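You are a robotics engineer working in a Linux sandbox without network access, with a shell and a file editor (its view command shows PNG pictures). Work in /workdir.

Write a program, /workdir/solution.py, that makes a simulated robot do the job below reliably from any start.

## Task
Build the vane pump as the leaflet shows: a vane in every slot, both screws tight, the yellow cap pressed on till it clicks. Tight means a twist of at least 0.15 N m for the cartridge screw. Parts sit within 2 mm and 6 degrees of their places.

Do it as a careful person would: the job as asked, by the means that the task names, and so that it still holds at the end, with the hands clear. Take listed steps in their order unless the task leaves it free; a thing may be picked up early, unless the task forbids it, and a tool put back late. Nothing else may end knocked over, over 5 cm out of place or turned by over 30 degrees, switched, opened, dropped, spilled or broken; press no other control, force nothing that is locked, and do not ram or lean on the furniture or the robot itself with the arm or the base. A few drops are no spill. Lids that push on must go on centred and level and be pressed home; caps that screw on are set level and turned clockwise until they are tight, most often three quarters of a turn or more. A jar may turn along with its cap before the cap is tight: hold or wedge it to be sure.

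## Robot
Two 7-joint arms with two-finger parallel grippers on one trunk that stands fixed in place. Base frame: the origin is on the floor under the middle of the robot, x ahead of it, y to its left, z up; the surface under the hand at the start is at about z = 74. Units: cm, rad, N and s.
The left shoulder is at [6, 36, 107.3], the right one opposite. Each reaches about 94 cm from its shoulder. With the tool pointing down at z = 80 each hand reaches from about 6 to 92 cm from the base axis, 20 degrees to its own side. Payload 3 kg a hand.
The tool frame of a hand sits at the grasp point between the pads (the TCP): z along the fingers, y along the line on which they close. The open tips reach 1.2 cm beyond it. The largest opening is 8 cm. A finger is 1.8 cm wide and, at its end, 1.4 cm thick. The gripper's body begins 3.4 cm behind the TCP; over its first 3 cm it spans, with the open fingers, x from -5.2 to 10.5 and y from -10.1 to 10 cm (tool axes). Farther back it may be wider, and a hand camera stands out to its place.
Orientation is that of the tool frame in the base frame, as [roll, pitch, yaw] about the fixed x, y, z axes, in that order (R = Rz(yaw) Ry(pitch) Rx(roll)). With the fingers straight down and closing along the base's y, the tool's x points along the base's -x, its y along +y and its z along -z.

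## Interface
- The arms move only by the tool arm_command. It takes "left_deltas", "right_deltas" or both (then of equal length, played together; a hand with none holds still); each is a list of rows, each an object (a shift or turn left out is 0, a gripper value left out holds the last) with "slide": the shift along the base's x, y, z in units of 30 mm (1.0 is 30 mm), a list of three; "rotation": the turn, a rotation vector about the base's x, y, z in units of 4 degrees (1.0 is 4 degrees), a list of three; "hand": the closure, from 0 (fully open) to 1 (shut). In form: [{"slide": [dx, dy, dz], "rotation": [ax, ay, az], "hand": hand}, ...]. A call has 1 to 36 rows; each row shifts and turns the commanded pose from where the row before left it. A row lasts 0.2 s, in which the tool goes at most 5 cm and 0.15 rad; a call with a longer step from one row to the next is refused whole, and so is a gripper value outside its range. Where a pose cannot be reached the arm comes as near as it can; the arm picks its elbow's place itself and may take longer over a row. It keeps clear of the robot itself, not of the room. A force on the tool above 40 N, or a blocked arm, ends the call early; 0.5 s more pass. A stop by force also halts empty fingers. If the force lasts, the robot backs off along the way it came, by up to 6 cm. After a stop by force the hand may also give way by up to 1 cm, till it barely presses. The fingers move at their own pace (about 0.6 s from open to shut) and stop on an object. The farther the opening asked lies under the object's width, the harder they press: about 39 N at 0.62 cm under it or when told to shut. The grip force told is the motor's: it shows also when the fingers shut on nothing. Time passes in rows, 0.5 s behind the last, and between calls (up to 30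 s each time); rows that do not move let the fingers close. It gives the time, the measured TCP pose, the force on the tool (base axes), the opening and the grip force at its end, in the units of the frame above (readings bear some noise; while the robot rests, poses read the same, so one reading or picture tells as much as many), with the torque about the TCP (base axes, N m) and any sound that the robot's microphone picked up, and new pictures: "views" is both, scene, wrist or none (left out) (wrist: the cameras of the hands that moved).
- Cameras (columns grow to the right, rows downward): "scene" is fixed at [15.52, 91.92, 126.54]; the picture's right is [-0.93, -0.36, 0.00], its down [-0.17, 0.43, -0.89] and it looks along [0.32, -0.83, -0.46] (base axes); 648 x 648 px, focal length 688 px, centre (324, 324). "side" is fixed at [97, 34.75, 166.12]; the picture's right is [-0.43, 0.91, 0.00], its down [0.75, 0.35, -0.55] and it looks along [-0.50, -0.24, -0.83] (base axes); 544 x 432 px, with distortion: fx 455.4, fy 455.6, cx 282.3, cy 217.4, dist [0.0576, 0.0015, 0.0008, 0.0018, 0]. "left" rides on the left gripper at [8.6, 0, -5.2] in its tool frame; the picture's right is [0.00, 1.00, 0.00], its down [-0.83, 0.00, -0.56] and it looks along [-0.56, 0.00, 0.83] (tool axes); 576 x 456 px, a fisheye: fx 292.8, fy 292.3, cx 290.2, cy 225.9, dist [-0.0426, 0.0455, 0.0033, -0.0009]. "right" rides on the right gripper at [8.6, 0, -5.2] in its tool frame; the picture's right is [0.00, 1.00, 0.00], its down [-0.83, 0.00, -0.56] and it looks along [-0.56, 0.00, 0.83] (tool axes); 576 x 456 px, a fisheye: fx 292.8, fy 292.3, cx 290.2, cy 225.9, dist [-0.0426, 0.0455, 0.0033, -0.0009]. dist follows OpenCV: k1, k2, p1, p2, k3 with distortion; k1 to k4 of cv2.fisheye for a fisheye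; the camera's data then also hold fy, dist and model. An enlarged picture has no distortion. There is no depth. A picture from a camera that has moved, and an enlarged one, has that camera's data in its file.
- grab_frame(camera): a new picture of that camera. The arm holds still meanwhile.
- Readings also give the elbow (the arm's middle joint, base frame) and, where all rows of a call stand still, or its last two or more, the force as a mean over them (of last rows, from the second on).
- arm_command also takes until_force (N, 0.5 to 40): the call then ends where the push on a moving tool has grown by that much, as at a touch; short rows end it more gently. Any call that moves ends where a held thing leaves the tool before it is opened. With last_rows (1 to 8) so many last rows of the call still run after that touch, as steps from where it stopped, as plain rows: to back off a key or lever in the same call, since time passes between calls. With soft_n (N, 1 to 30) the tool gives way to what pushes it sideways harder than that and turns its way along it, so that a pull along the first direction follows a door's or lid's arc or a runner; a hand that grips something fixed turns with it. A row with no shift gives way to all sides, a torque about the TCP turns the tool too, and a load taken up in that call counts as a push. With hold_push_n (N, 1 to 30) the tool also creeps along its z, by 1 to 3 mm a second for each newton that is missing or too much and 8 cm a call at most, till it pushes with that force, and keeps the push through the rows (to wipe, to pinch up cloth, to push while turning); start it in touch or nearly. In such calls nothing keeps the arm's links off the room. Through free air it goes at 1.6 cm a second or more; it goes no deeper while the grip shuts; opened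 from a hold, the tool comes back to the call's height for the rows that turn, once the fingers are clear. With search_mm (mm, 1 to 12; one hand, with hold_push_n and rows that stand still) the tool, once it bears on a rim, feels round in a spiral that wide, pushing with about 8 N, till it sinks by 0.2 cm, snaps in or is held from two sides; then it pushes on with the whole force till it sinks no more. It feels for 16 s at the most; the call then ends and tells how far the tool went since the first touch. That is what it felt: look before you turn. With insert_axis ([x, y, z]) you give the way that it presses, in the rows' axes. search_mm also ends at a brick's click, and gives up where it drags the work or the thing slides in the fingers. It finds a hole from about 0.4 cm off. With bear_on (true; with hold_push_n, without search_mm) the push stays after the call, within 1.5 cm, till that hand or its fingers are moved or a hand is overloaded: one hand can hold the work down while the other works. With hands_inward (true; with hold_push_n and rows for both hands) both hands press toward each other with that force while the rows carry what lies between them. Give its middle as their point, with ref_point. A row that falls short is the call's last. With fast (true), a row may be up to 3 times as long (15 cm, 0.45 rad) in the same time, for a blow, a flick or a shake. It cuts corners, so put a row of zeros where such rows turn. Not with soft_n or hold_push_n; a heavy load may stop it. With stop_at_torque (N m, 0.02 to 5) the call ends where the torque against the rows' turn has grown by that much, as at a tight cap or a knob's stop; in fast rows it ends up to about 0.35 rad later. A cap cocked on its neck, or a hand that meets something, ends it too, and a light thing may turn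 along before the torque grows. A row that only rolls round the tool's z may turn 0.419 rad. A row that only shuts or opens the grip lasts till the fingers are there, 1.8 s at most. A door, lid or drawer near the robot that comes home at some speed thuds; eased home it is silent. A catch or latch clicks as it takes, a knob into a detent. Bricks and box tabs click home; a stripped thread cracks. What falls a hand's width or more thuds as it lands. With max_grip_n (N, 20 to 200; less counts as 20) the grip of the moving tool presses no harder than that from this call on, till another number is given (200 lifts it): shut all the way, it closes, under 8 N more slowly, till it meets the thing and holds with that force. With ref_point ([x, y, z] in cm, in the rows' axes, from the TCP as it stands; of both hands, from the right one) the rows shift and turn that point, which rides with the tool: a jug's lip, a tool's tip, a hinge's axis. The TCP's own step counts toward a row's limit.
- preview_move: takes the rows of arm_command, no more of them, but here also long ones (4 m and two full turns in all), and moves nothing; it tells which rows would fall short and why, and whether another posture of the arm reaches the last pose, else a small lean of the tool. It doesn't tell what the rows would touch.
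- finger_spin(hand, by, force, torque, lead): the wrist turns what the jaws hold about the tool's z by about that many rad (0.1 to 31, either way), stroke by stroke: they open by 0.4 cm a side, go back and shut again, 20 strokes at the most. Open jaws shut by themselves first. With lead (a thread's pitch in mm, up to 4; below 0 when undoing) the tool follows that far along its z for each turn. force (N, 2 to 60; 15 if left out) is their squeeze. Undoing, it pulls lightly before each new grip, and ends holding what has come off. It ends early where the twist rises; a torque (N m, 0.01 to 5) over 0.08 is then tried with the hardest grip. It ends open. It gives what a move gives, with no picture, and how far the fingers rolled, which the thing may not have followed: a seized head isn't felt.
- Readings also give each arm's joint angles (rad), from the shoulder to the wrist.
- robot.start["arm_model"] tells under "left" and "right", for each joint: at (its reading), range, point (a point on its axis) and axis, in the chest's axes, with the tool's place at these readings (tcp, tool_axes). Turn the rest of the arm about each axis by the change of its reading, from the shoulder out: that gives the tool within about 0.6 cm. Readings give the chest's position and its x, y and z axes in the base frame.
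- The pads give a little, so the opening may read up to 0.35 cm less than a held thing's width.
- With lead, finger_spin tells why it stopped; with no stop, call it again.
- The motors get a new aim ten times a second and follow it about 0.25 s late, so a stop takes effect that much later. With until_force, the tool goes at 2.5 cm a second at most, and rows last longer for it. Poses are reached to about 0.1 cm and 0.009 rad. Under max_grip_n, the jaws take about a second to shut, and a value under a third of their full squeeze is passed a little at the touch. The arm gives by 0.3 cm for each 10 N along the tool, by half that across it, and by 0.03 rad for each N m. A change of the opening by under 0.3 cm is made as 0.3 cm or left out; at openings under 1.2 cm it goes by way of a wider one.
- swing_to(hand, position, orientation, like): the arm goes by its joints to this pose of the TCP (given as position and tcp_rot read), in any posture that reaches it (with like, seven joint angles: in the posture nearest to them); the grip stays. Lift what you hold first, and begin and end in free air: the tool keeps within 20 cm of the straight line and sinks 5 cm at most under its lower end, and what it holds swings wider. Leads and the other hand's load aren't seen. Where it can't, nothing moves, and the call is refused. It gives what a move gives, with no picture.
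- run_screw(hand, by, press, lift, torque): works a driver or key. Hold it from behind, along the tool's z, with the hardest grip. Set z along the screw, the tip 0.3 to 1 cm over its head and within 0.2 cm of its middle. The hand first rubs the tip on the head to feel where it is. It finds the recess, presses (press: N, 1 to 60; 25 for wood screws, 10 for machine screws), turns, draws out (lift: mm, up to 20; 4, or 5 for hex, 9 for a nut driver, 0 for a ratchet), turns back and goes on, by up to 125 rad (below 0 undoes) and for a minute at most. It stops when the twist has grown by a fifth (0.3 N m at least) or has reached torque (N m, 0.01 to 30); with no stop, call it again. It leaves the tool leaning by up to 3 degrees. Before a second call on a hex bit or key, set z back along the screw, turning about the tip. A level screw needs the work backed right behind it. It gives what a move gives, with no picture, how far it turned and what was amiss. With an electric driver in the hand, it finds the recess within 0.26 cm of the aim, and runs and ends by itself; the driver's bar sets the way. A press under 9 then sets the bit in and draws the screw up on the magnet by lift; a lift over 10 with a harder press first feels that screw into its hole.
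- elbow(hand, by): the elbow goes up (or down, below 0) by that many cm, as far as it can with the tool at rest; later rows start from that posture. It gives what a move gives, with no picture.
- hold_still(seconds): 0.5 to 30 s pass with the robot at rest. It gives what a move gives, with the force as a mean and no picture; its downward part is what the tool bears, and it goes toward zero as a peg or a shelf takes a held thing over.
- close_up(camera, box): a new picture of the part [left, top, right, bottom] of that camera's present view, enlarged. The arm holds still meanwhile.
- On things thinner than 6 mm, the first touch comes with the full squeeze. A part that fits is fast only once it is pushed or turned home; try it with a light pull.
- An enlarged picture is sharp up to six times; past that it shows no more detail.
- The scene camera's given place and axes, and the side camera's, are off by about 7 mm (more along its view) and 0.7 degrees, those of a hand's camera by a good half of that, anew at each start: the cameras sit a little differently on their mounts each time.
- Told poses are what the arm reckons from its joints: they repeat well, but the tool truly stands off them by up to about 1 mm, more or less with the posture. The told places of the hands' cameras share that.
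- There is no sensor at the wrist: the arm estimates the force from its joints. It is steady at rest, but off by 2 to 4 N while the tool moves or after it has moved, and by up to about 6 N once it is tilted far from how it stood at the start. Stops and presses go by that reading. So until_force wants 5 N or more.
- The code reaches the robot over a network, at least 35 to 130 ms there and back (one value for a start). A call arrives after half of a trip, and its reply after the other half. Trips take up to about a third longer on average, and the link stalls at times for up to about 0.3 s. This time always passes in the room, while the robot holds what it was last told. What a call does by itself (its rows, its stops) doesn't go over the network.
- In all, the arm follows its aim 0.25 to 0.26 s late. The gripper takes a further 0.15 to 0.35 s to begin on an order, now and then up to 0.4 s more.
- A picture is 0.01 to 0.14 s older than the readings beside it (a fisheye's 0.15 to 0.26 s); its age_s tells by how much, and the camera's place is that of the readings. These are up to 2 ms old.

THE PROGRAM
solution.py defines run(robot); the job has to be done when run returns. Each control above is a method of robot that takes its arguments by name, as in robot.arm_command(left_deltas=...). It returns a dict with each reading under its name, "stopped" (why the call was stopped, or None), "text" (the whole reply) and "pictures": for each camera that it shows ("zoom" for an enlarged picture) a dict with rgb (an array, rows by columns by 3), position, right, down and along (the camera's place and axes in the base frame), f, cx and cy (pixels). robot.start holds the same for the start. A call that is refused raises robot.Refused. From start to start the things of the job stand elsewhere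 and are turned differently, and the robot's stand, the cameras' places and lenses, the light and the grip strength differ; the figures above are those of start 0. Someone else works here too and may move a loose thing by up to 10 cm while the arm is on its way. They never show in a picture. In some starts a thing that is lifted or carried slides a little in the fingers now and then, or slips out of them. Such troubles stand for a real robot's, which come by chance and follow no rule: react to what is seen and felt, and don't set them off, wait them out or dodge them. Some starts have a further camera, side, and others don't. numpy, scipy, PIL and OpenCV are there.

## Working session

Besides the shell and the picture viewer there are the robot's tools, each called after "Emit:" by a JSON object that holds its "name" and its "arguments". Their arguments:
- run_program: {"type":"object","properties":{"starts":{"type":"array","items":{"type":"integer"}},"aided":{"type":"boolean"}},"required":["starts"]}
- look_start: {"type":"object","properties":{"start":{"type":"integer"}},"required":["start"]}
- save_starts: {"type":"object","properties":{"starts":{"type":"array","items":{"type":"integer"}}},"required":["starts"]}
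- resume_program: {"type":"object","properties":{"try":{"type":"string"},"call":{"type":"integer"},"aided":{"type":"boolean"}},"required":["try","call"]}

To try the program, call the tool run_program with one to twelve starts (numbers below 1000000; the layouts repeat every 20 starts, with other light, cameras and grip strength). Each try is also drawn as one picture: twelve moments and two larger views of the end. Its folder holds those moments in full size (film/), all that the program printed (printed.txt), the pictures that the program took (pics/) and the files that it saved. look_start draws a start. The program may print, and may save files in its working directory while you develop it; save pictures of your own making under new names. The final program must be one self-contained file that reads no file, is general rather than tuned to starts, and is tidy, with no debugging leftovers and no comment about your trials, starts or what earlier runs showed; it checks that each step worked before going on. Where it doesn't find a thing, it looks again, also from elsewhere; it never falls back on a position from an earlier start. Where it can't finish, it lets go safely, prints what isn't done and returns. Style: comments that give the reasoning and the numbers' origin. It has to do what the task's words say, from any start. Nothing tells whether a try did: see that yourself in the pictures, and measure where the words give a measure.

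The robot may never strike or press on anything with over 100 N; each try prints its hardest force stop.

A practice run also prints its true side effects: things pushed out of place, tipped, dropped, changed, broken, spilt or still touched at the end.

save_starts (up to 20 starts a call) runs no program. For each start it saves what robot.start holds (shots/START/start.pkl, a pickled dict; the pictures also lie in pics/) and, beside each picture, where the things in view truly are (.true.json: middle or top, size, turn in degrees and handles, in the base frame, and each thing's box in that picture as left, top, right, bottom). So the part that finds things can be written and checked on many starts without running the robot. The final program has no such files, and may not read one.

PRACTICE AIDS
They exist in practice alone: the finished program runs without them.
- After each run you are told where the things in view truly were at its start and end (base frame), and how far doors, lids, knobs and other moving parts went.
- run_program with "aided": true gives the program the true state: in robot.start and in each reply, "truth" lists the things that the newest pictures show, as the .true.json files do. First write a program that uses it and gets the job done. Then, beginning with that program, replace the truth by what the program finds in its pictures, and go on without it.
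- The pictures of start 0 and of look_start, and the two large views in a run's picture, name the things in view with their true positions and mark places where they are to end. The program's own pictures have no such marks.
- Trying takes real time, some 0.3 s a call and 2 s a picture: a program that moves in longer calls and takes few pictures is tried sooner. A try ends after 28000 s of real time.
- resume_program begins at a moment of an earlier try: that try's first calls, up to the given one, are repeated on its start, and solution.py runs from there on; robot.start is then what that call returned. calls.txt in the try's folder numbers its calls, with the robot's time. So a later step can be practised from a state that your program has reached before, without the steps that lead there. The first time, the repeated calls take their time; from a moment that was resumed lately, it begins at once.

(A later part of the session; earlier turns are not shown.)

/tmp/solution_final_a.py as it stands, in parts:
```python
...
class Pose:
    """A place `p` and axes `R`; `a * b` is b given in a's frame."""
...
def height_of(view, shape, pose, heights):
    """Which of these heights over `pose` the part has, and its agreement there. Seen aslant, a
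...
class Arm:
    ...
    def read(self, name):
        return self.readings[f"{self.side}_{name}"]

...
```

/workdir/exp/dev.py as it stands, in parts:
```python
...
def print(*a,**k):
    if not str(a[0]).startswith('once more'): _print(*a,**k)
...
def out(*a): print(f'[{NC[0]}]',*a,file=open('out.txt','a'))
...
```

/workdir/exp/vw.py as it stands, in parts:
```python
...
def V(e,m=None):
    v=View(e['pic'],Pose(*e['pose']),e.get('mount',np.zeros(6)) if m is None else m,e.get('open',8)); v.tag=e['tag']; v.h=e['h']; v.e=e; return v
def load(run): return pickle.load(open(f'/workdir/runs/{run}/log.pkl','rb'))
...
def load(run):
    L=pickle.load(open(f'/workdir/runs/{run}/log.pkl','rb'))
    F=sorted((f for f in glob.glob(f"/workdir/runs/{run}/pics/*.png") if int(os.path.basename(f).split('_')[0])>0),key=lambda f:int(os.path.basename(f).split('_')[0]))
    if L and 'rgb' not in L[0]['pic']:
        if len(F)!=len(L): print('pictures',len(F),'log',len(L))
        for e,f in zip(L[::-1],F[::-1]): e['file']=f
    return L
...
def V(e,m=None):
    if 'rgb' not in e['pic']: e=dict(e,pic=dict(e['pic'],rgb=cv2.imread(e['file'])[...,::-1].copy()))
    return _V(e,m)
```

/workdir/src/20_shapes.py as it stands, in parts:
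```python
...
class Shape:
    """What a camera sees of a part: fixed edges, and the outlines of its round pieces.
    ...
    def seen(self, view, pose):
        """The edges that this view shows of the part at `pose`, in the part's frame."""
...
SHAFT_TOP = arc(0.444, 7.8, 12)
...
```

```bash
cd /workdir && cat src/78_handle.py; cat exp/dev.py; cat exp/drop3.py
```

```text
# ---------------------------------------------------------------- taking things and setting them down

TOUCH = 8                         # N; the arm's force reading is off by up to 4 N in a move

# Where to tap round a hole that takes a tip from 0.22 cm off: along the hand's heading and across.
TAPS = [(0, 0), (0.27, 0), (-0.27, 0), (0.13, 0.25), (-0.13, -0.25), (0.13, -0.25), (-0.13, 0.25),
        (0.5, 0), (-0.5, 0), (0, 0)]

Pick = namedtuple("Pick", "cost arm part grip held")
Plan = namedtuple("Plan", "cost pick goal")


def effort(arm, tool):
    """A cost for a pose of the hand: low in the middle of the arm's ranges, infinite beyond them."""
    if not (tool.lean > PI - 0.9 and arm.reaches(tool) and arm.reaches(tool.raised(9))):
        return np.inf
    azimuth, stretch = arm.azimuth(tool.p), arm.stretch(tool)
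    misses = sum(apart(tool.p, pose.p) < 6 and np.trace(tool.R.T @ pose.R) > 2.7 for pose in arm.missed)
    return (0.3 * abs(arm.yaw(tool) - azimuth) + 0.15 * max(stretch - 58, 0, 26 - stretch)
            + 2 * max(-arm.sign * azimuth - 0.8, 0) + 4 * misses)


def tightness(posts, tool, opening, slack=0.0):
    room = room_for(posts, tool, opening)
    return np.inf if room < -slack else 4 * max(0.6 - room, 0)


def hover(tool):
    """From here the camera sees what the hand is to take, past the fingers."""
    return Pose(tool.p + 6.5 * UP - 4 * tool.R[:, 2] * [1, 1, 0], tool.R)


class Handler(Finder):

    # -------- choosing

    def picks(self, part, posts, slack=0.0, askew=0.0):
        """The ways in which a hand can get at the part. With slack, they may seem that much too tight.
        With askew, the jaws come at that angle to it and turn it as they shut."""
        picks, taken = [], part.turned(askew) if askew else part
        for grip in taken.grips():
            if askew:
                x, y, _ = grip.tool.into(part.pose.out(part.outline())).T
                grip = grip._replace(opening=min(2 * abs(y).max() + 0.6, 8), cost=grip.cost + 3 * abs(askew))
                if abs(x).min() > 0.9 and x.min() * x.max() > 0:
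                    continue
            efforts = [effort(arm, grip.tool) if arm.reaches(hover(grip.tool)) else np.inf for arm in self.arms]
            tight = tightness(posts, grip.tool, grip.opening, slack) if min(efforts) < np.inf else np.inf
            if tight == np.inf or room_for(posts, hover(grip.tool), grip.opening) < 0:
                continue
            for arm, cost in zip(self.arms, efforts):
                for side, tool in part.failed:
                    alike = apart(tool.p, grip.tool.p) < 0.5 and abs(tool.R[:, 1] @ grip.tool.R[:, 1]) > 0.9
                    cost += 0.5 * (side == arm.side) + 2.5 * alike
                if cost < np.inf:
                    picks.append(Pick(cost + tight + grip.cost, arm, part, grip, grip.tool.inverse() * taken.pose))
        return picks

    def plan(self, picks, goals, posts, free=0.0):
        """The easiest pick and goal such that the part gets to the goal, or to `free` above it; or None."""
        options = [Plan(pick.cost + effort(pick.arm, goal * pick.held.inverse()), pick, goal)
                   for pick in picks for goal in goals]
        best = None
        for cost, pick, goal in sorted(options, key=lambda option: option.cost):
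            if cost >= (best.cost if best else np.inf):
                break
            cost += tightness(posts, (goal * pick.held.inverse()).raised(free), let_go_at(pick.grip.width))
            if cost < (best.cost if best else np.inf):
                best = Plan(cost, pick, goal)
        return best

    def perches(self, part, R, posts):
        """Poses in which the part can be left in orientation R, turned any way: the best places first."""
        rest = part.resting(R)
        size = Part(part.name, rest).size()
        if part.name == "key" and rest.lean < 0.4:
            places, rest = [socket.p for socket in self.sockets("key")], Pose()
        else:
            # Open ground, well in from the bench's edges, near the pump, in reach of both arms.
            room = cv2.distanceTransform(self.area.astype(np.uint8), cv2.DIST_L2, 3)[::12, ::12] * CELL
            places, room = MAP[::12, ::12][room > size + 2], room[room > size + 2]
            gaps = np.hypot(places[:, :1] - posts[:, 0], places[:, 1:2] - posts[:, 1]) - posts[:, 2]
            free = (gaps + 4 * (posts[:, 3] < TABLE + 3)).min(axis=1)       # the palm passes over low things
            merit = (np.minimum(np.minimum(free, room + 5), 12)
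                     - 0.12 * np.linalg.norm(places - self.pump.p, axis=1) - 0.3 * np.maximum(42 - places[:, 0], 0)
                     - 0.3 * np.maximum(np.hypot(places[:, 0] - 6, abs(places[:, 1]) + 36) - 72, 0))
            clear = gaps.min(axis=1) > size + 1
            places = places[clear][np.argsort(-merit[clear])[:60]]
        return [[standing(place, yaw) * rest for yaw in np.arange(0, 2 * PI, PI / 4)] for place in places]

    def ways_up(self, part, posts):
        """(picks, orientation) for each way of turning a fallen part toward upright on the bench."""
        likes = [Part(part.name, pose, known=part.known, failed=part.failed) for pose in part.likenesses()]
        for rank in (0, 1):
            for like in likes:
                R = like.stood_up()[rank]
                goal = standing(TABLE * UP) * like.resting(R).raised(RACKED["key"][1] * (part.name == "key"))
                picks = [pick for pick in self.picks(like, posts)
                         if room_for(posts[:0], goal * pick.held.inverse(), 0) > 0
                         and (goal * pick.held.inverse()).lean > PI - 0.9]
                if picks:
                    yield picks, R

    def cost_from(self, part, goals, posts, free):
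        """The cost of the next move of a part that has been left in this pose."""
        if part.ready:
            part.pose = standing(part.pose.p, part.pose.yaw) if part.upright else part.pose
            plan = self.plan(self.picks(part, posts), goals[::len(goals) // 8 or 1], posts, free)
            return plan.cost if plan else np.inf
        return min((pick.cost for picks, _ in self.ways_up(part, posts) for pick in picks), default=np.inf)

    def ways_out(self, part, posts):
        """(picks, orientation) for moving a part on the bench, from the most useful way to the last resort."""
        if not part.ready and (part.known == "exactly" or part.name in DISCS):
            yield from self.ways_up(part, posts)
        yield self.picks(part, posts), part.pose.R
        for slack in (0, 0.5):
            angles = (0, 0.3, -0.3, 0.6, -0.6) if part.name in ACROSS and not part.racked else (0,)
            yield [pick for askew in angles for pick in self.picks(part, posts, slack, askew)], part.pose.R

    def plan_relay(self, part, goals, free):
        """A pick and a place to leave the part that bring it nearer to a goal: stood up if it has fallen
        over, else as it is, where it is easier to get at or where the other hand can take it."""
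        posts = self.posts(without=part)
        unsure = part.known == "roughly" or part.pose.lean > 2.6
        for picks, R in self.ways_out(part, posts):
            found = []
            for poses in self.perches(part, R, posts) if picks else ():
                plans = sorted(filter(None, (self.plan(picks, [pose], posts) for pose in poses)),
                               key=lambda plan: plan.cost)
                for plan in plans[:1 if part.upright and not part.shape.period else None]:
                    left = Part(part.name, plan.goal, known="exactly")
                    cost = 0 if unsure else self.cost_from(left, goals, posts, free)
                    found += [plan._replace(cost=plan.cost + cost)] * int(cost < np.inf)
                if len(found) > 5:
                    break
            if found:
                return min(found, key=lambda plan: plan.cost)
        part.known = None
        part.failed.append((None, Pose(part.middle())))
        raise Trouble(f"no hand gets at the {part.name}")

    # -------- taking

    def take(self, pick):
        """Grip the part and lift it."""
        arm, part, grip = pick.arm, pick.part, pick.grip
        rough, opening, tool = part.known == "roughly", grip.opening, grip.tool
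        part.known = None
        part.failed.append((arm.side, grip.tool))
        self.travel(arm, hover(grip.tool), opening)
        if not rough:
            pose, merit = locate(arm.look(part.middle(), part.size() + 1), part.shape, part.pose, 0.8, 0.1)
            if merit < GOOD:
                raise Trouble(f"the {part.name} isn't where it was seen")
            tool = pose * part.pose.inverse() * tool
        part.pose = tool * pick.held
        part.origin = part.middle()
        arm.move(tool.raised(3.5))
        # What is thin and lies flat is reached only with the tips right down, so they feel for the floor.
        feel = rough or tool.out(hand_points(opening)[0])[:, 2].min() < part.bottom() + 0.12
        above = tool.raised(0.5 * feel)
        if arm.move(above, step=0.5, until_force=TOUCH):
            arm.settle(above, 0.06)
            if feel and not arm.move(tool.raised(-0.7), step=0.15, until_force=TOUCH - 2):
                part.pose = part.pose.raised(arm.pose().p[2] + 0.06 - tool.p[2])
        elif not rough and arm.aim.p[2] > above.p[2] + 0.25:
            raise Trouble(f"the fingers met something at the {part.name}")
        if feel:
            arm.move(arm.aim.raised(0.07))
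        held = arm.pose().inverse() * part.pose
        held.p[1] = pick.held.p[1]                # shutting pushes it to the middle
        width = arm.set_jaws(0)
        sure = opening < grip.width + 1.21
        fits = abs(width - grip.width) < 0.25 if sure else 0.15 < width < opening - 0.3
        if fits and part.upright and not rough and part.size() > 2:
            # Had someone moved a large part meanwhile, the jaws could read the same on it.
            view = arm.look(part.middle(), part.size() + 1)
            fits = height_of(view, part.shape, arm.pose() * held, np.arange(-0.2, 0.25, 0.1))[1] > 0.33
        if not fits:
            arm.set_jaws(opening)
            raise Trouble(f"the jaws didn't close on the {part.name} as they should")
        self.parts.remove(part)
        self.load = Load(arm, part, held, width)
        if not arm.move(arm.aim.raised(4), step=1.0, until_force=25):
            if arm.set_jaws(0) > 0.1:             # fast to the bench, whatever it is
                self.let_go()
            raise Trouble(f"the {part.name} didn't come up")
        part.failed.clear()
        part.racked = False

    def measure_hold(self):
        """Look at the part in the fingers and allow for how it has slid in them. Returns whether it shows."""
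        arm, part, held, _ = self.load
        part.pose = arm.pose() * held
        if part.name == "key":
            # Side forces on its tip swing it between the pads. Tip and handle together show by how much.
            view = arm.look(part.pose.out(4.5 * UP), 6.2)
            poses = [refine(view, part.shape, part.pose.raised(rise), [0.2, 0.05, 0.2, 0.005, 0.02, 0.005],
                            view.tool.R, (0.2, 0.14, 0.08, 0.04)) for rise in (0, -0.3, -0.6, 0.3)]
            merit, pose = max(((agreement(view, part.shape, pose), pose) for pose in poses), key=lambda fit: fit[0])
        else:
            view = arm.look(part.middle(), part.size() + 1.2)
            rise, merit = height_of(view, part.shape, part.pose, np.arange(-0.9, 0.85, 0.05))
            pose = part.pose.raised(rise if abs(rise) > 0.17 else 0)
        if merit > GOOD:
            self.load = self.load._replace(held=view.tool.inverse() * pose)
        return merit > GOOD

    def check_hold(self):
        if self.load.arm.read("opening") < 0.1:
            raise Trouble(f"the {self.load.part.name} has slipped out")
        if not self.measure_hold():
            raise Trouble(f"the {self.load.part.name} has shifted in the fingers")

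    def fetch(self, part, goals, free=0.0):
        """Take the part so that it can go to one of the goals, and return that goal."""
        for _ in range(6):
            if not part.known:
                self.find(part)
            posts = self.posts(without=part)
            plan = part.ready and self.plan(self.picks(part, posts), goals, posts, free)
            _, pick, goal = plan or self.plan_relay(part, goals, free)
            part.pose = pick.part.pose
            self.take(pick._replace(part=part))
            if plan:
                return goal
            self.set_down(goal)
        raise Trouble(f"the {part.name} can't be brought into a good grip")

    # -------- setting down

    def let_go(self):
        """Open the jaws and draw the hand back. The part has to be looked at before it is taken again."""
        arm, part, held, width = self.load
        part.pose, part.known = arm.pose() * held, None
        arm.set_jaws(let_go_at(width))
        self.parts.append(part)
        self.load = None
        back = Pose(arm.aim.p - 3 * arm.aim.R[:, 2], arm.aim.R)
        arm.move(back, back.raised(3), step=1.5)

    def lower(self, tool, entry, lift):
        """Lower the load into something that fits it closely from `entry` over the tool's pose on,
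        and down to `lift` over it. Returns whether it went in."""
        arm, part, held, _ = self.load

        def caught(height):
            return arm.read("opening") > 0.1 and arm.pose().p[2] > tool.p[2] + height + 0.25

        # Screw and key would swing in the fingers rather than slide along, so they are tapped round the hole.
        for count, (ahead, aside) in enumerate(TAPS if part.name in PRONE else TAPS[:1]):
            shift = about_z(arm.yaw(tool)) @ [ahead, aside, 0]
            start = Pose(tool.p + shift, tool.R).raised(entry + 0.4)
            if count:
                arm.move(Pose(at_height(arm.aim.p, start.p[2]), start.R))
            if not arm.move(start, step=0.5, until_force=TOUCH):
                return False
            arm.settle(start, point=held.p)
            end = start.raised(lift - entry - 0.4 - 0.15 * (lift == 0))
            if not arm.move(end, step=0.25, until_force=TOUCH) and not self.readings["stopped"]:
                arm.missed.append(end)
                return False
            if not caught(entry - 0.6):
                break
        # A firm push gets it past the chamfers; failing that, the hand feels round for the hole.
        if caught(lift):
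            arm.move(end, step=0.25, until_force=2 * TOUCH)
        if caught(lift):
            arm.move(Pose(at_height(end.p, arm.aim.p[2] + 0.2), end.R))
            arm.play([{}] * 3, hold_push_n=10, search_mm=4, insert_axis=[0, 0, -1])
            arm.aim = arm.pose()
        return arm.read("opening") > 0.1 and not caught(lift)

    def set_down(self, goal):
        arm, part, held, _ = self.load
        tool = goal * held.inverse()
        part.racked = part.name == "key" and goal.lean < 0.4
        if part.racked:
            entry = (HOLDER_TOP if apart(goal.p, self.holder.p) < 1 else PIN_RACK_TOP) - RACKED["key"][1]
            self.travel(arm, tool.raised(entry + 2))
            if held.lean > PI - 0.3:              # held by its shaft, it is known better from how it lay
                self.measure_hold()
            tool = goal * self.load.held.inverse()
            if not self.lower(tool, entry, 0) and arm.pose().p[2] > tool.p[2] + entry - 1.0:
                raise Trouble("the key doesn't go into the hole")
        else:
            self.travel(arm, tool.raised(4))
            # A narrow part topples from the least drop, so it is lowered till it touches.
            if arm.move(tool.raised(0.4), step=0.5, until_force=TOUCH):
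                arm.move(tool.raised(-1.5), step=0.15, until_force=TOUCH - 2)
            if goal.lean > 0.4:                   # the tips may be on the bench, where they can't open
                arm.move(arm.aim.raised(0.1))
        self.let_go()

    def plan_with_load(self, goals):
        arm, part, held, width = self.load
        plan = self.plan([Pick(0, arm, part, Grip(None, width, None, 0), held)], goals, self.posts(), 0.1)
        return plan and plan.goal

    def free_hands(self):
        """After a mishap: note a part that has slipped out, or put down one that is still held."""
        if self.load and self.load.arm.set_jaws(0) < 0.1:
            arm, part, held, _ = self.load
            part.pose = standing(at_height((arm.pose() * held).p, TABLE)) * part.rests()[0]
            part.racked, part.known = False, None
            self.parts.append(part)
            self.load = None
        for arm in self.arms:
            if arm.aim.p[2] < TABLE + 12:
                arm.move(arm.aim.raised(6), step=1.5)
        if self.load:
            arm, part, held, _ = self.load
            for rest in part.rests() + [Pose()] * (part.name == "key"):
                for poses in self.perches(part, rest.R, self.posts()):
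                    goal = self.plan_with_load(poses)
                    if goal:
                        return self.set_down(goal)
            raise Trouble(f"there is no place to put the {part.name}")


# ======== development hooks
import pickle, time, base64, traceback, zlib
np.set_printoptions(precision=2,suppress=True,linewidth=200)
_print=print
def print(*a,**k):
    if not str(a[0]).startswith('once more'): _print(*a,**k)
LOG=[]; NC=[0]; T0=time.time()
def out(*a): print(f'[{NC[0]}]',*a,file=open('out.txt','a'))
class Spy:
    def __init__(s,r): s._r=r; s.start=r.start; s.Refused=r.Refused
    def __getattr__(s,n):
        f=getattr(s._r,n)
        def g(**k):
            NC[0]+=1; r=f(**k)
            if 'truth' in r: TRUTH[:]=r['truth']['things'] if isinstance(r['truth'],dict) else r['truth']
            return r
        return g
TRUTH=[]
def fp(p): return f"{p.p} y{np.degrees(p.yaw):.1f} l{np.degrees(p.lean):.1f}"
def hook(owner,name,after):
    f=owner[name] if isinstance(owner,dict) else getattr(owner,name)
    def g(*a,**k):
        r=f(*a,**k); after(r,*a,**k); return r
    owner.__setitem__(name,g) if isinstance(owner,dict) else setattr(owner,name,g)
def _call(r,a,control,**k):
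    if control in('close_up','grab_frame') or control=='hold_still' and k['seconds']==.5: return
    p=a.pose(); rows=k.get(a.side+'_deltas',[])
    opt={x:y for x,y in k.items() if not x.endswith('_deltas')}
    ex=[x for x in r['text'].split('\n') if not x.startswith(('left','right','chest','time_s','stopped','stops so far'))]
    out(f"   {a.side[0]} {control[:4]} n{len(rows)} {opt or ''} t={r['time_s']} p={p.p} e={p.p-a.aim.p} r={np.round(1000*turn_between(a.aim.R,p.R)).astype(int)} F={a.read('ft_force')} Tz={a.read('ft_torque')[2]} o={a.read('opening')} g={a.read('gripper_force')}"+(f" STOP {r['stopped'][:150]}" if r['stopped'] else '')+(f" >>{ex}" if ex else ''))
def _view(v,a,pic):
    v.n=NC[0]; LOG.append(dict(n=NC[0],tag='',h=a.side,pose=(v.tool.p,v.tool.R),pic={k:x for k,x in pic.items() if k!='rgb'},open=v.opening,mount=a.mount.copy(),fits=[]))
    v.log=LOG[-1]
def sname(sh): return next((k for k,x in globals().items() if x is sh),'?')
def _loc(r,v,sh,g,*a,**k):
    v.log['fits'].append((sname(sh),(g.p,g.R),(r[0].p,r[0].R),r[1])); out(f" locate#{v.n} {sname(sh)} {fp(r[0])} d={r[0].p-g.p} q={r[1]:.2f}")
def _hgt(r,v,sh,g,hs):
    p=g.raised(r[0]); v.log['fits'].append((sname(sh),(g.p,g.R),(p.p,p.R),r[1])); out(f" height#{v.n} {sname(sh)} rise={r[0]:.2f} q={r[1]:.2f}")
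def _guess(r,v,part,q,c): out(f"  guess#{v.n} {part.name} racked={part.racked} mid={part.middle()} lean={np.degrees(part.pose.lean):.0f} q={q:.2f} cover={c:.2f}")
hook(Arm,'call',_call); hook(Arm,'view',_view); hook(globals(),'locate',_loc); hook(globals(),'height_of',_hgt); hook(globals(),'overlap',lambda r,v,p: _guess(0,v,p,0,r))
hook(Job,'strays',lambda r,j,v,p: out(f' strays#{v.n}',[tuple(np.round(x.p[:2],1).tolist()) for x in r]))
hook(Job,'find',lambda r,j,p: out(' found',p.name,p.known,'racked' if p.racked else '',fp(p.pose)))
hook(Job,'is_seated',lambda r,j,a,n,s: out(' seated',n,r))
hook(Job,'measure_hold',lambda r,j: j.load.part.name=='key' and out(' key hold',r,j.load.held.p,round(float(np.arcsin(j.load.held.R[0,2])),3)))
def before(owner,name,f):
    g=getattr(owner,name)
    def h(*a,**k): f(*a,**k); return g(*a,**k)
    setattr(owner,name,h)
def tl(t): return np.arcsin(t.R[2,0])
before(Job,'take',lambda j,p: out(' take',p.part.name,p.part.known,p.arm.side,f"cost {p.cost:.1f} yaw {p.arm.yaw(p.grip.tool):.2f} tilt {tl(p.grip.tool):.2f} w {p.grip.width:.2f}"))
before(Job,'set_down',lambda j,g: out(' set_down',fp(g),f"tilt {tl(g*j.load.held.inverse()):.2f}"))
hook(globals(),'fit_mount',lambda r,vs,*a: out(' mount',np.round(vs[0].mount[:3],2),np.round(1000*vs[0].mount[3:]),fp(r[0]),round(r[1],3)))
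hook(globals(),'sort_out',lambda r,*a: out(' stock',' '.join(f"{s.kind}({s.pose.p[0]:.1f},{s.pose.p[1]:.1f}){s.score:.2f}" for s in r)))
hook(globals(),'find_leaflet',lambda r,*a: out(' leaflet',r and fp(r)))
_ti=Trouble.__init__
def _t(s,*a): _ti(s,*a); out('TROUBLE',*a)
Trouble.__init__=_t
def pk(x):
    if isinstance(x,Pose): return ('Pose',x.p,x.R)
    if isinstance(x,Part): return ('Part',{k:pk(v) for k,v in x.__dict__.items() if k!='kind'})
    if isinstance(x,(list,tuple)): return ('L' if isinstance(x,list) else 'T',[pk(v) for v in x])
    return ('V',x)
def up(x):
    if x[0]=='Pose': return Pose(x[1],x[2])
    if x[0]=='Part':
        p=Part.__new__(Part); p.__dict__.update({k:up(v) for k,v in x[1].items()}); p.kind=KINDS[p.name]; p.__dict__.setdefault('origin',p.middle()); return p
    if x[0]=='Spot': return Spot(*[up(v) for v in x[1]])
    if x[0] in'LT': return (list if x[0]=='L' else tuple)(up(v) for v in x[1])
    return x[1]
STATES={}
def snap(job,i):
    d={k:pk(v) for k,v in job.__dict__.items() if k not in('readings','arms','views','load')}
    STATES[i]=pickle.dumps(dict(call=NC[0],i=i,job=d,readings={k:v for k,v in job.readings.items() if k not in('pictures','truth')},arms=[(a.mount.copy(),a.aim.p,a.aim.R,a.lens and {**a.lens,'rgb':a.lens['rgb'].shape}) for a in job.arms]))
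def restore(robot,blob):
    S=pickle.loads(zlib.decompress(base64.b64decode(blob))); robot.start={**S['readings'],**{k:v for k,v in robot.start.items() if k.startswith(('left_','right_'))}}
    job=Job(robot); job.__dict__.update({k:up(v) for k,v in S['job'].items()}); NC[0]=S['call']
    for a,(m,p,R,l) in zip(job.arms,S['arms']): a.mount[:]=m; a.aim=Pose(p,R); a.lens=l and {**l,'rgb':np.zeros(l['rgb'],np.uint8)}
    return job,S['i']
def run(robot):
    robot=Spy(robot)
    job,first=restore(robot,RESUME) if RESUME else (Job(robot),0)
    try:
        if EXPERIMENT: return EXPERIMENT(job)
        for i,st in list(enumerate(job.steps()))[first:LAST]:
            snap(job,i); out(f'=== step {i}',st[0],f"sim {job.readings['time_s']} real {time.time()-T0:.0f}")
            if not job.persist(*st[1:]): out('GAVE UP'); print('GAVE UP',i,st[0]); break
        else: snap(job,i+1)
        out('=== END',f"sim {job.readings['time_s']} real {time.time()-T0:.0f}")
        if LAST is None and hasattr(job,'finish'): job.finish()
    except Exception:
        out('CRASH',traceback.format_exc()[-900:]); print('FAILED',traceback.format_exc()[-200:])
    finally:
        pickle.dump(LOG,open('log.pkl','wb')); pickle.dump({k:zlib.compress(v) for k,v in STATES.items()},open('states.pkl','wb'))
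RESUME=None; EXPERIMENT=None; LAST=None
# deliberate drops on the pump, to practise the recovery
N={'ring':3,'plate':2,'cap':3,'pin':1,'rotor':2}; RNG=[None]
_insert=Job.insert
def insert(j,seat):
    arm,part,held,w=j.load; RNG[0]=r=RNG[0] or np.random.default_rng(int(abs(j.pump.p[0]*1e4)))
    if N.get(part.name,0)<=0 or (part.name=='pin' and not j.fitted): return _insert(j,seat)
    N[part.name]-=1
    if part.name=='pin':
        arm.move(arm.aim.raised(-1.8),step=1); arm.set_jaws(2); arm.move(arm.aim.raised(3)); arm.set_jaws(0); arm.move(Pose(arm.aim.p+[5,2,2],arm.aim.R))
    elif part.name=='cap':
        tool=j.pump*seat*held.inverse(); over=Pose(tool.p+r.uniform(2.5,5.5)*heading(r.uniform(0,2*PI)),tool_axes(arm.yaw(tool))).raised(TABLE+r.uniform(10,11.5)-(j.pump*seat).p[2])
        j.travel(arm,over); arm.set_jaws(w+1.5); arm.move(arm.aim.raised(4)); arm.set_jaws(0)
    else:
        tool=j.pump*seat*held.inverse(); over=Pose(tool.p+r.uniform(1.2,5.5)*heading(r.uniform(0,2*PI)),tool_axes(arm.yaw(tool))).raised(TABLE+r.uniform(10,11.5)-(j.pump*seat).p[2])
        j.travel(arm,over); arm.set_jaws(w+1.5); arm.move(arm.aim.raised(4)); arm.set_jaws(0)
    out('DROP',part.name,arm.pose().p); raise Trouble('dev drop')
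Job.insert=insert
TRIES=10
def EXPERIMENT(job):
    S=job.steps()
    for i in (0,1,2,3,4,15,20):
        st=S[i]; snap(job,i); out(f'=== step {i}',st[0],f"sim {job.readings['time_s']} real {time.time()-T0:.0f}")
        if not job.persist(*st[1:]):
            out('GAVE UP'); print('GAVE UP',i,st[0]); break
    out('=== END',f"sim {job.readings['time_s']} real {time.time()-T0:.0f}")
```

```bash
cd /workdir && cat src/60_parts.py; ls runs | tail -30; grep -n "ring" runs/036_*/out.txt | grep seated | head -20
```

```text
# ---------------------------------------------------------------- the parts and how to hold them

# shape:  its edges when it stands free
# solids: (radius, half thickness or None if round, bottom, top) of the pieces that make it up
# grips:  (distance from its axis, angle in degrees, what the jaws read, a cost) of places to grip it upright
# tips:   how high over its foot the finger tips are then
Kind = namedtuple("Kind", "shape solids grips tips")


def all_round(width):
    return [(0, degrees, width, 0) for degrees in range(0, 180, 18)]


KINDS = {
    "pin": Kind(PIN, [(0.4, None, 0, PIN_LONG)], all_round(0.7), 2.3),
    # The ring is wider than the jaws open: one finger goes into its bore.
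    "ring": Kind(RING, [(4.4, None, 0, THICK)],
                 [(3.77, 0, 1.25, 0), (3.77, 180, 1.25, 0), (3.585, 90, 1.6, 0.4), (3.585, 270, 1.6, 0.4)], 1.1),
    # Rotor, vane and bush are held by their top only, as the fingers can't follow them in.
    "rotor": Kind(ROTOR, [(2.7, None, 0, THICK)], all_round(5.35), 1.25),
    "vane": Kind(VANE, [(0.6, 0.2, 0, THICK)], [(0, 90, 0.35, 0), (0, 0, 1.15, 20)], 1.4),
    "plate": Kind(PLATE, [(4.4, None, 0, DISC), (2.12, None, DISC, 1.45), (1.8, None, 1.45, THICK)],
                  all_round(4.18), 0.95),
    "bush": Kind(BUSH, [(0.88, None, 0, 1.75), (1.3, None, 1.75, BUSH_TALL)], all_round(2.55), 1.3),
    "screw": Kind(SCREW, [(0.39, None, 0.1, SHANK), (0.65, None, SHANK, SHANK + HEAD)], all_round(1.25), SHANK + 0.2),
    "cap": Kind(CAP, [(2.14, None, 0, CAP_TALL)], all_round(4.18), 0.25),
    "key": Kind(KEY, [(0.33, None, 0, 6.85), (0.65, None, 6.85, 8), (3.8, 0.8, 8, 10)], [(0, 90, 1.57, 0)], 8.1),
}
ROUND_ABOUT = np.radians(np.arange(0, 360, 18))
# In rack or holder: what shows of a part, and how high its foot is over the bench.
RACKED = {"pin": (PIN_IN_HOLE, 0.6), "vane": (VANE_IN_RACK, 0.5), "key": (KEY_IN_HOLE, 0.6)}
# The other ways in which a part comes to rest: the lean of its axis, and its turn about the axis.
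# Screw and bush slope as they lie, being thicker at the top; the key lies level on its heavy handle.
RESTS = {"pin": [(PI / 2, 0)], "vane": [(PI / 2, PI / 2), (PI / 2, 0)], "bush": [(PI / 2 - 0.235, 0), (PI, 0)],
         "screw": [(PI / 2 - 0.068, 0)], "key": [(PI / 2, PI / 2), (PI, 0)], "cap": [(PI / 2, 0), (PI, 0)]}
PRONE = ("screw", "key")          # these don't stand on their tips
# These are so wide that they stay leaning on the pump when they fall on it: radius and height of their top rims.
DISCS = {"ring": (4.355, THICK), "plate": (4.39, DISC), "rotor": (2.625, THICK)}

# With the fingers at the bench, the hand can tilt 0.92 rad with the camera up and 0.65 rad with
# it down. So what lies is taken at nearly the first tilt, and stands when the hand has the second.
STEEP, SWING = 0.86, 1.51
# Grips across a part that isn't upright: how far from its foot, the tilts, and a cost.
# A vane's width may lie between the very edges of the pads.
ACROSS = {"screw": [(SHANK + HEAD / 2, (0, 0.3, 0.75), 0), (2.7, (0, 0.3), 1), (1.3, (0, 0.3, 0.6), 2)],
          "pin": [(3.1, (0, 0.3, 0.75, STEEP), 0), (1.9, (0, 0.3), 0), (0.3, (0, 0.6), 1)],
          "vane": [(1.8, (0.6, STEEP), 0), (1.1, (0, 0.3), 0), (-0.2, (0, 0.3), 1.5), (2.4, (0, 0.3), 1.5)],
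          "bush": [(1.87, (0, 0.3, 0.75, STEEP), 0), (0.3, (0, STEEP), 1)],
          "cap": [(0.6, (0, 0.3, 0.75, STEEP), 0)],
          "key": [(5.2, (0, 0.3, 0.75), 0), (2.5, (0, 0.3, 0.75), 1)]}

# width: what the jaws will read; opening: how wide they come down
Grip = namedtuple("Grip", "tool width opening cost")


def tool_at(tips, yaw, tilt):
    """The tool's pose with the finger tips' lowest corner as low as `tips`, and their middle over it."""
    R = tool_axes(yaw, tilt)
    return Pose(tips - TIP * R[:, 2] + 0.9 * abs(np.sin(tilt)) * UP, R)


@lru_cache(maxsize=None)
def corners(solid):
    radius, half, bottom, top = solid
    if half is None:
        return np.vstack([arc(radius, z, 16, start=-PI / 16, end=31 * PI / 16)[:, :3] for z in (bottom, top)])
    return block((-radius, radius), (-half, half), (bottom, top), (3, 2, 2))


class Part:
    """A loose part. `known` is "exactly" after a close look, "roughly" for one that shows but
    fits no resting pose (it leans on something), and None where it has to be looked for."""

    def __init__(self, name, pose, racked=False, known=None, failed=()):
        self.name, self.kind = name, KINDS[name]
        self.pose, self.racked, self.known = pose, racked, known
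        self.failed = list(failed)    # (side, tool pose) of grips that came to nothing
        self.origin = self.middle()   # where it was last taken from

    @property
    def upright(self):
        return self.pose.lean < 0.4

    @property
    def ready(self):
        """Whether it can go into the pump in one grip. A lying screw can: it is turned up on the way."""
        return self.known == "exactly" and (self.upright or self.name == "screw")

    @property
    def shape(self):
        return RACKED[self.name][0] if self.racked else self.kind.shape

    @property
    def length(self):
        return self.kind.solids[-1][3]

    @property
    def centre(self):
        """Its middle in its own frame. Of the key, the handle is what shows from afar."""
        return (9 if self.name == "key" else self.length / 2) * UP

    def middle(self):
        return self.pose.out(self.centre)

    def size(self):
        if self.name == "key":
            return 4.0 if self.upright else 8.0
        return max(np.hypot(solid[0], self.length / 2) for solid in self.kind.solids)

    def outline(self):
        """Points on its surface, in its own frame."""
        return np.vstack([corners(solid) for solid in self.kind.solids])

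    def bottom(self):
        return float(self.pose.out(self.outline())[:, 2].min())

    def resting(self, R):
        """Its pose in orientation R with its middle over the origin and its lowest point at z = 0."""
        return Pose(at_height(-R @ self.centre, -(self.outline() @ R[2]).min()), R)

    def rests(self):
        leans = [(0, 0)] * (self.name not in PRONE) + RESTS.get(self.name, [])
        return [self.resting(turn([0, lean, 0]) @ about_z(spin)) for lean, spin in leans]

    def flipped(self):
        return self.pose * Pose(self.length * UP, turn([PI, 0, 0]))

    def likenesses(self):
        """Poses in which it looks the same: pin and vane end for end, round things upside down turned."""
        if self.pose.lean > 2.6:
            angles = np.arange(0, 2 * PI, self.shape.period or PI / 4)
            return [self.pose * standing((0, 0, 0), angle) for angle in angles]
        return [self.pose] + [self.flipped()] * (self.name in ("pin", "vane"))

    def bearing(self):
        """The way in which its top points, seen from above; upside down, a way fixed in the part."""
        x, y, _ = self.pose.R[:, 2] if self.pose.lean < 2.6 else -self.pose.R[:, 1]
        return float(np.arctan2(y, x))

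    def stood_up(self):
        """Its orientations when turned toward upright as far as one grip allows, the best first.
        One upside down gets only onto its side, and may be left to fall the last bit."""
        swings = (self.pose.lean, SWING) if self.pose.lean < 1.6 else (SWING, SWING - 0.12)
        if self.name == "cap" and self.pose.lean < 2:         # past its balance it sinks flat by itself
            swings = (1.3, 1.25)
        return [turn(swing * heading(self.bearing() - PI / 2)) @ self.pose.R for swing in swings]

    def posts(self):
        """Upright cylinders (x, y, radius, top) that enclose it."""
        posts = []
        for solid in self.kind.solids:
            radius, half, bottom, top = solid
            half = half or radius
            highest, inset = self.pose.out(corners(solid))[:, 2].max(), min(half, (top - bottom) / 2)
            counts = (int(1.5 * (radius - half) / half) + 1, 1, 1 if self.upright else 6)
            centres = block((half - radius, radius - half), (0, 0), (bottom + inset, top - inset), counts)
            posts += [(x, y, half, highest) for x, y, _ in self.pose.out(centres)]
        return posts

    def width(self, way, station=None):
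        """What the jaws read when they close this way on it, `station` from its foot."""
        points = np.vstack([corners(solid) for solid in self.kind.solids
                            if station is None or solid[2] - 0.9 < station < solid[3] + 0.9])
        return float(np.ptp(self.pose.out(points) @ way)) - 0.06

    def grips(self):
        """The ways to take it. A tilt gets past obstacles and farther out."""
        ways = []
        if self.upright or self.name in DISCS:
            tilts = (0,) if self.name == "key" else (0, 0.3, -0.2, 0.6) + (0.8,) * (not self.upright)
            for radius, degrees, width, cost in self.kind.grips:
                point = polar(radius, degrees, self.kind.tips)
                ways += [(self.pose * tool_at(point, np.radians(degrees + side), tilt), width, cost + 12 * abs(tilt))
                         for side in (-90, 90) for tilt in tilts]
        else:
            places = [(station, 0, 0, tilts, cost) for station, tilts, cost in ACROSS[self.name]]
            if self.name == "key":                        # by an end of its handle
                places += [(9, aside, PI / 2, (0, 0.3), 2) for aside in (-2.6, 2.6)]
            elif self.pose.lean < 2.6:                    # by its ends, also off centre beside an obstacle
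                places += [(self.length / 2, aside, PI / 2, (0, 0.3, 0.6), 2 + abs(aside))
                           for aside in (0, -0.6, 0.6, -1, 1) if abs(aside) < self.kind.solids[-1][0] + 0.41]
            bearing, floor = self.bearing(), max(self.bottom(), TABLE)
            for station, aside, angle, tilts, cost in places:
                across = self.pose.R[:, 0] if self.name == "key" else heading(bearing + PI / 2)
                point = self.pose.out(station * UP) + aside * across
                point[2] = max(point[2] - 0.6, floor + 0.08)
                width = self.width(heading(bearing + angle + PI / 2), None if angle and self.name != "key" else station)
                # The shift brings the low corner of a tilted pad, not its middle, to the part.
                ways += [(tool_at(point - 0.45 * np.sin(2 * tilt) * heading(yaw), yaw, tilt), width, cost + tilt)
                         for yaw in bearing + angle + np.array([0, PI]) for tilt in tilts]
        spare = 2.2 if self.known == "roughly" else 1.2
        # The hand comes straight down, so the jaws had best close along a level line.
        return [Grip(tool, width, min(width + spare, 8), cost + 20 * abs(tool.R[2, 1])) for tool, width, cost in ways]

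    def turned(self, angle):
        """The part as it would be if turned about its middle. Jaws that come askew turn it so."""
        pivot = standing(self.middle())
        return Part(self.name, pivot * standing((0, 0, 0), angle) * pivot.inverse() * self.pose,
                    known="exactly", failed=self.failed)

    def failures_at(self, point):
        return sum(apart(tool.p, point) < self.size() + 1.5 for _, tool in self.failed)


def let_go_at(width):
    """Jaws open by at least 3 mm, and go to openings under 1.2 cm by way of wider ones."""
    return max(width + 0.55, 1.25)


def clearance(posts, points):
    """How far the points are from every post (x, y, radius, top)."""
    low, high = points.min(axis=0), points.max(axis=0)
    near = posts[(posts[:, :2] + posts[:, 2:3] > low[:2] - 3).all(axis=1)
                 & (posts[:, :2] - posts[:, 2:3] < high[:2] + 3).all(axis=1) & (posts[:, 3] > low[2] - 3)]
    beside = np.hypot(points[:, :1] - near[:, 0], points[:, 1:2] - near[:, 1]) - near[:, 2]
    return np.maximum(beside, points[:, 2:] - near[:, 3]).min(initial=3)


def room_for(posts, tool, opening):
    """What is left round the hand beyond a margin of 0.5 mm at the fingers and 5 mm elsewhere.
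    The bench's height is known exactly, so half of that margin does there."""
    fingers, hand = (tool.out(points) for points in hand_points(opening))
    if fingers[:, 2].min() < TABLE + 0.04 or hand[:, 2].min() < TABLE + 0.25:
        return -np.inf
    return min(clearance(posts, fingers) - 0.05, (clearance(posts, hand) - 0.5) / 2)
037_start43
037_start47
037_start52
038_start43
038_start46
038_start52
039_start0
039_start10
039_start13
039_start15
039_start16
039_start17
039_start2
039_start3
039_start5
039_start6
039_start7
039_start9
040_start0
040_start1
040_start11
040_start13
040_start14
040_start18
040_start19
040_start2
040_start3
040_start4
040_start7
040_start9
runs/036_start46/out.txt:186:[167]  seated ring True
runs/036_start47/out.txt:185:[166]  seated ring True
runs/036_start48/out.txt:286:[247]  seated ring True
runs/036_start49/out.txt:214:[194]  seated ring True
runs/036_start50/out.txt:181:[162]  seated ring True
runs/036_start51/out.txt:185:[166]  seated ring True
runs/036_start52/out.txt:188:[169]  seated ring True
runs/036_start53/out.txt:191:[172]  seated ring True
runs/036_start54/out.txt:194:[175]  seated ring True
runs/036_start61/out.txt:208:[188]  seated ring True
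runs/036_start68/out.txt:188:[169]  seated ring True
runs/036_start72/out.txt:188:[169]  seated ring True
```

```bash
cd /workdir && cat > exp/s1.py <<'EOF'
exec(open('/workdir/exp/vw.py').read())
import re
for run in sorted(glob.glob('/workdir/runs/03[36]_*'))+sorted(glob.glob('/workdir/runs/040_*')):
    run=os.path.basename(run)
    try: L=load(run)
    except Exception as e: continue
    txt=open(f'/workdir/runs/{run}/out.txt').read().split('\n')
    ns=[int(re.match(r'\[(\d+)\]',t).group(1)) for t in txt if 'seated ring True' in t]
    for n in ns:
        e=next((e for e in L if e['n']==n),None)
        if e is None: continue
        v=V(e); f=[f for f in e['fits'] if f[0]=='PUMP_WITH_RING'][0]; pump=Pose(*f[2])
        S=Shape([SHAFT_TOP])
        print(run,n,'%.2f'%f[3],'shaft %.2f'%height_of(v,S,pump,[0])[1],'h',np.round(height_of(v,S,pump,np.arange(-.2,.25,.1)),2),'moved',np.round(pump.p-f[1][0],2),len(S.seen(v,pump)))
EOF
timeout 500 python3 exp/s1.py
```

```text
033_start34 184 0.70 shaft 0.75 h [0.   0.75] moved [ 0.05  0.   -0.02] 12
033_start35 172 0.88 shaft 0.96 h [0.   0.96] moved [-0.02  0.06 -0.03] 12
033_start36 196 0.91 shaft 1.00 h [0.1 1. ] moved [-0.02  0.01  0.01] 12
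033_start37 192 0.77 shaft 0.92 h [0.   0.92] moved [-0.03  0.01  0.02] 12
033_start38 171 0.93 shaft 1.00 h [0. 1.] moved [ 0.12  0.17 -0.05] 12
033_start39 169 0.96 shaft 1.00 h [0. 1.] moved [ 0.13 -0.02 -0.03] 12
033_start40 174 0.93 shaft 1.00 h [0. 1.] moved [ 0.06  0.05 -0.02] 12
033_start41 170 0.78 shaft 0.91 h [0.   0.91] moved [ 0.03  0.02 -0.02] 12
033_start42 171 0.71 shaft 0.82 h [0.   0.82] moved [0.08 0.02 0.03] 12
033_start43 166 0.92 shaft 1.00 h [0. 1.] moved [ 0.02  0.1  -0.07] 12
033_start44 165 0.87 shaft 0.97 h [0.   0.97] moved [0.06 0.01 0.01] 12
033_start45 169 0.95 shaft 1.00 h [0. 1.] moved [ 0.17 -0.09 -0.03] 12
036_start46 167 0.90 shaft 1.00 h [0. 1.] moved [ 0.09  0.02 -0.04] 12
036_start47 166 0.85 shaft 1.00 h [0. 1.] moved [0.11 0.01 0.01] 12
036_start48 247 0.93 shaft 1.00 h [0.1 1. ] moved [ 0.02 -0.02 -0.04] 12
036_start49 194 0.91 shaft 1.00 h [0.1  0.33] moved [-0.04  0.03  0.01] 12
036_start50 162 0.77 shaft 0.89 h [0.   0.89] moved [-0.01 -0.05 -0.02] 12
036_start51 166 0.93 shaft 1.00 h [0. 1.] moved [-0.02  0.04 -0.03] 12
036_start52 169 0.84 shaft 0.91 h [0.   0.91] moved [-0.    0.02 -0.02] 12
036_start53 172 0.84 shaft 0.25 h [-0.1   0.42] moved [ 0.13 -0.   -0.  ] 12
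036_start54 175 0.74 shaft 0.82 h [0.   0.82] moved [-0.04 -0.02 -0.01] 12
036_start61 188 0.76 shaft 0.92 h [0.   0.92] moved [-0.    0.02 -0.04] 12
036_start68 169 0.90 shaft 1.00 h [0. 1.] moved [-0.03  0.08 -0.  ] 12
036_start72 169 0.89 shaft 1.00 h [0.1 1. ] moved [-0.02 -0.04  0.06] 12
040_start0 420 0.89 shaft 1.00 h [-0.1  1. ] moved [ 0.07  0.07 -0.02] 12
040_start1 299 0.78 shaft 0.92 h [0.   0.92] moved [ 0.03 -0.07 -0.01] 12
040_start11 436 0.89 shaft 1.00 h [0. 1.] moved [-0.06  0.08 -0.03] 12
040_start13 374 0.87 shaft 1.00 h [0. 1.] moved [ 0.1  -0.02  0.03] 12
040_start14 280 0.76 shaft 0.33 h [0.   0.33] moved [0.03 0.01 0.04] 12
040_start18 408 0.88 shaft 1.00 h [0. 1.] moved [0.07 0.06 0.01] 12
040_start19 336 0.78 shaft 0.83 h [0.   0.83] moved [-0.02  0.01 -0.02] 12
040_start3 295 0.79 shaft 0.17 h [0.   0.17] moved [ 0.56  1.13 -0.  ] 12
040_start4 320 0.86 shaft 1.00 h [0. 1.] moved [ 0.06 -0.01 -0.02] 12
040_start7 460 0.86 shaft 0.92 h [0.   0.92] moved [ 0.1   0.09 -0.13] 12
040_start9 333 0.89 shaft 1.00 h [0.1 1. ] moved [-0.07  0.02 -0.02] 12
```

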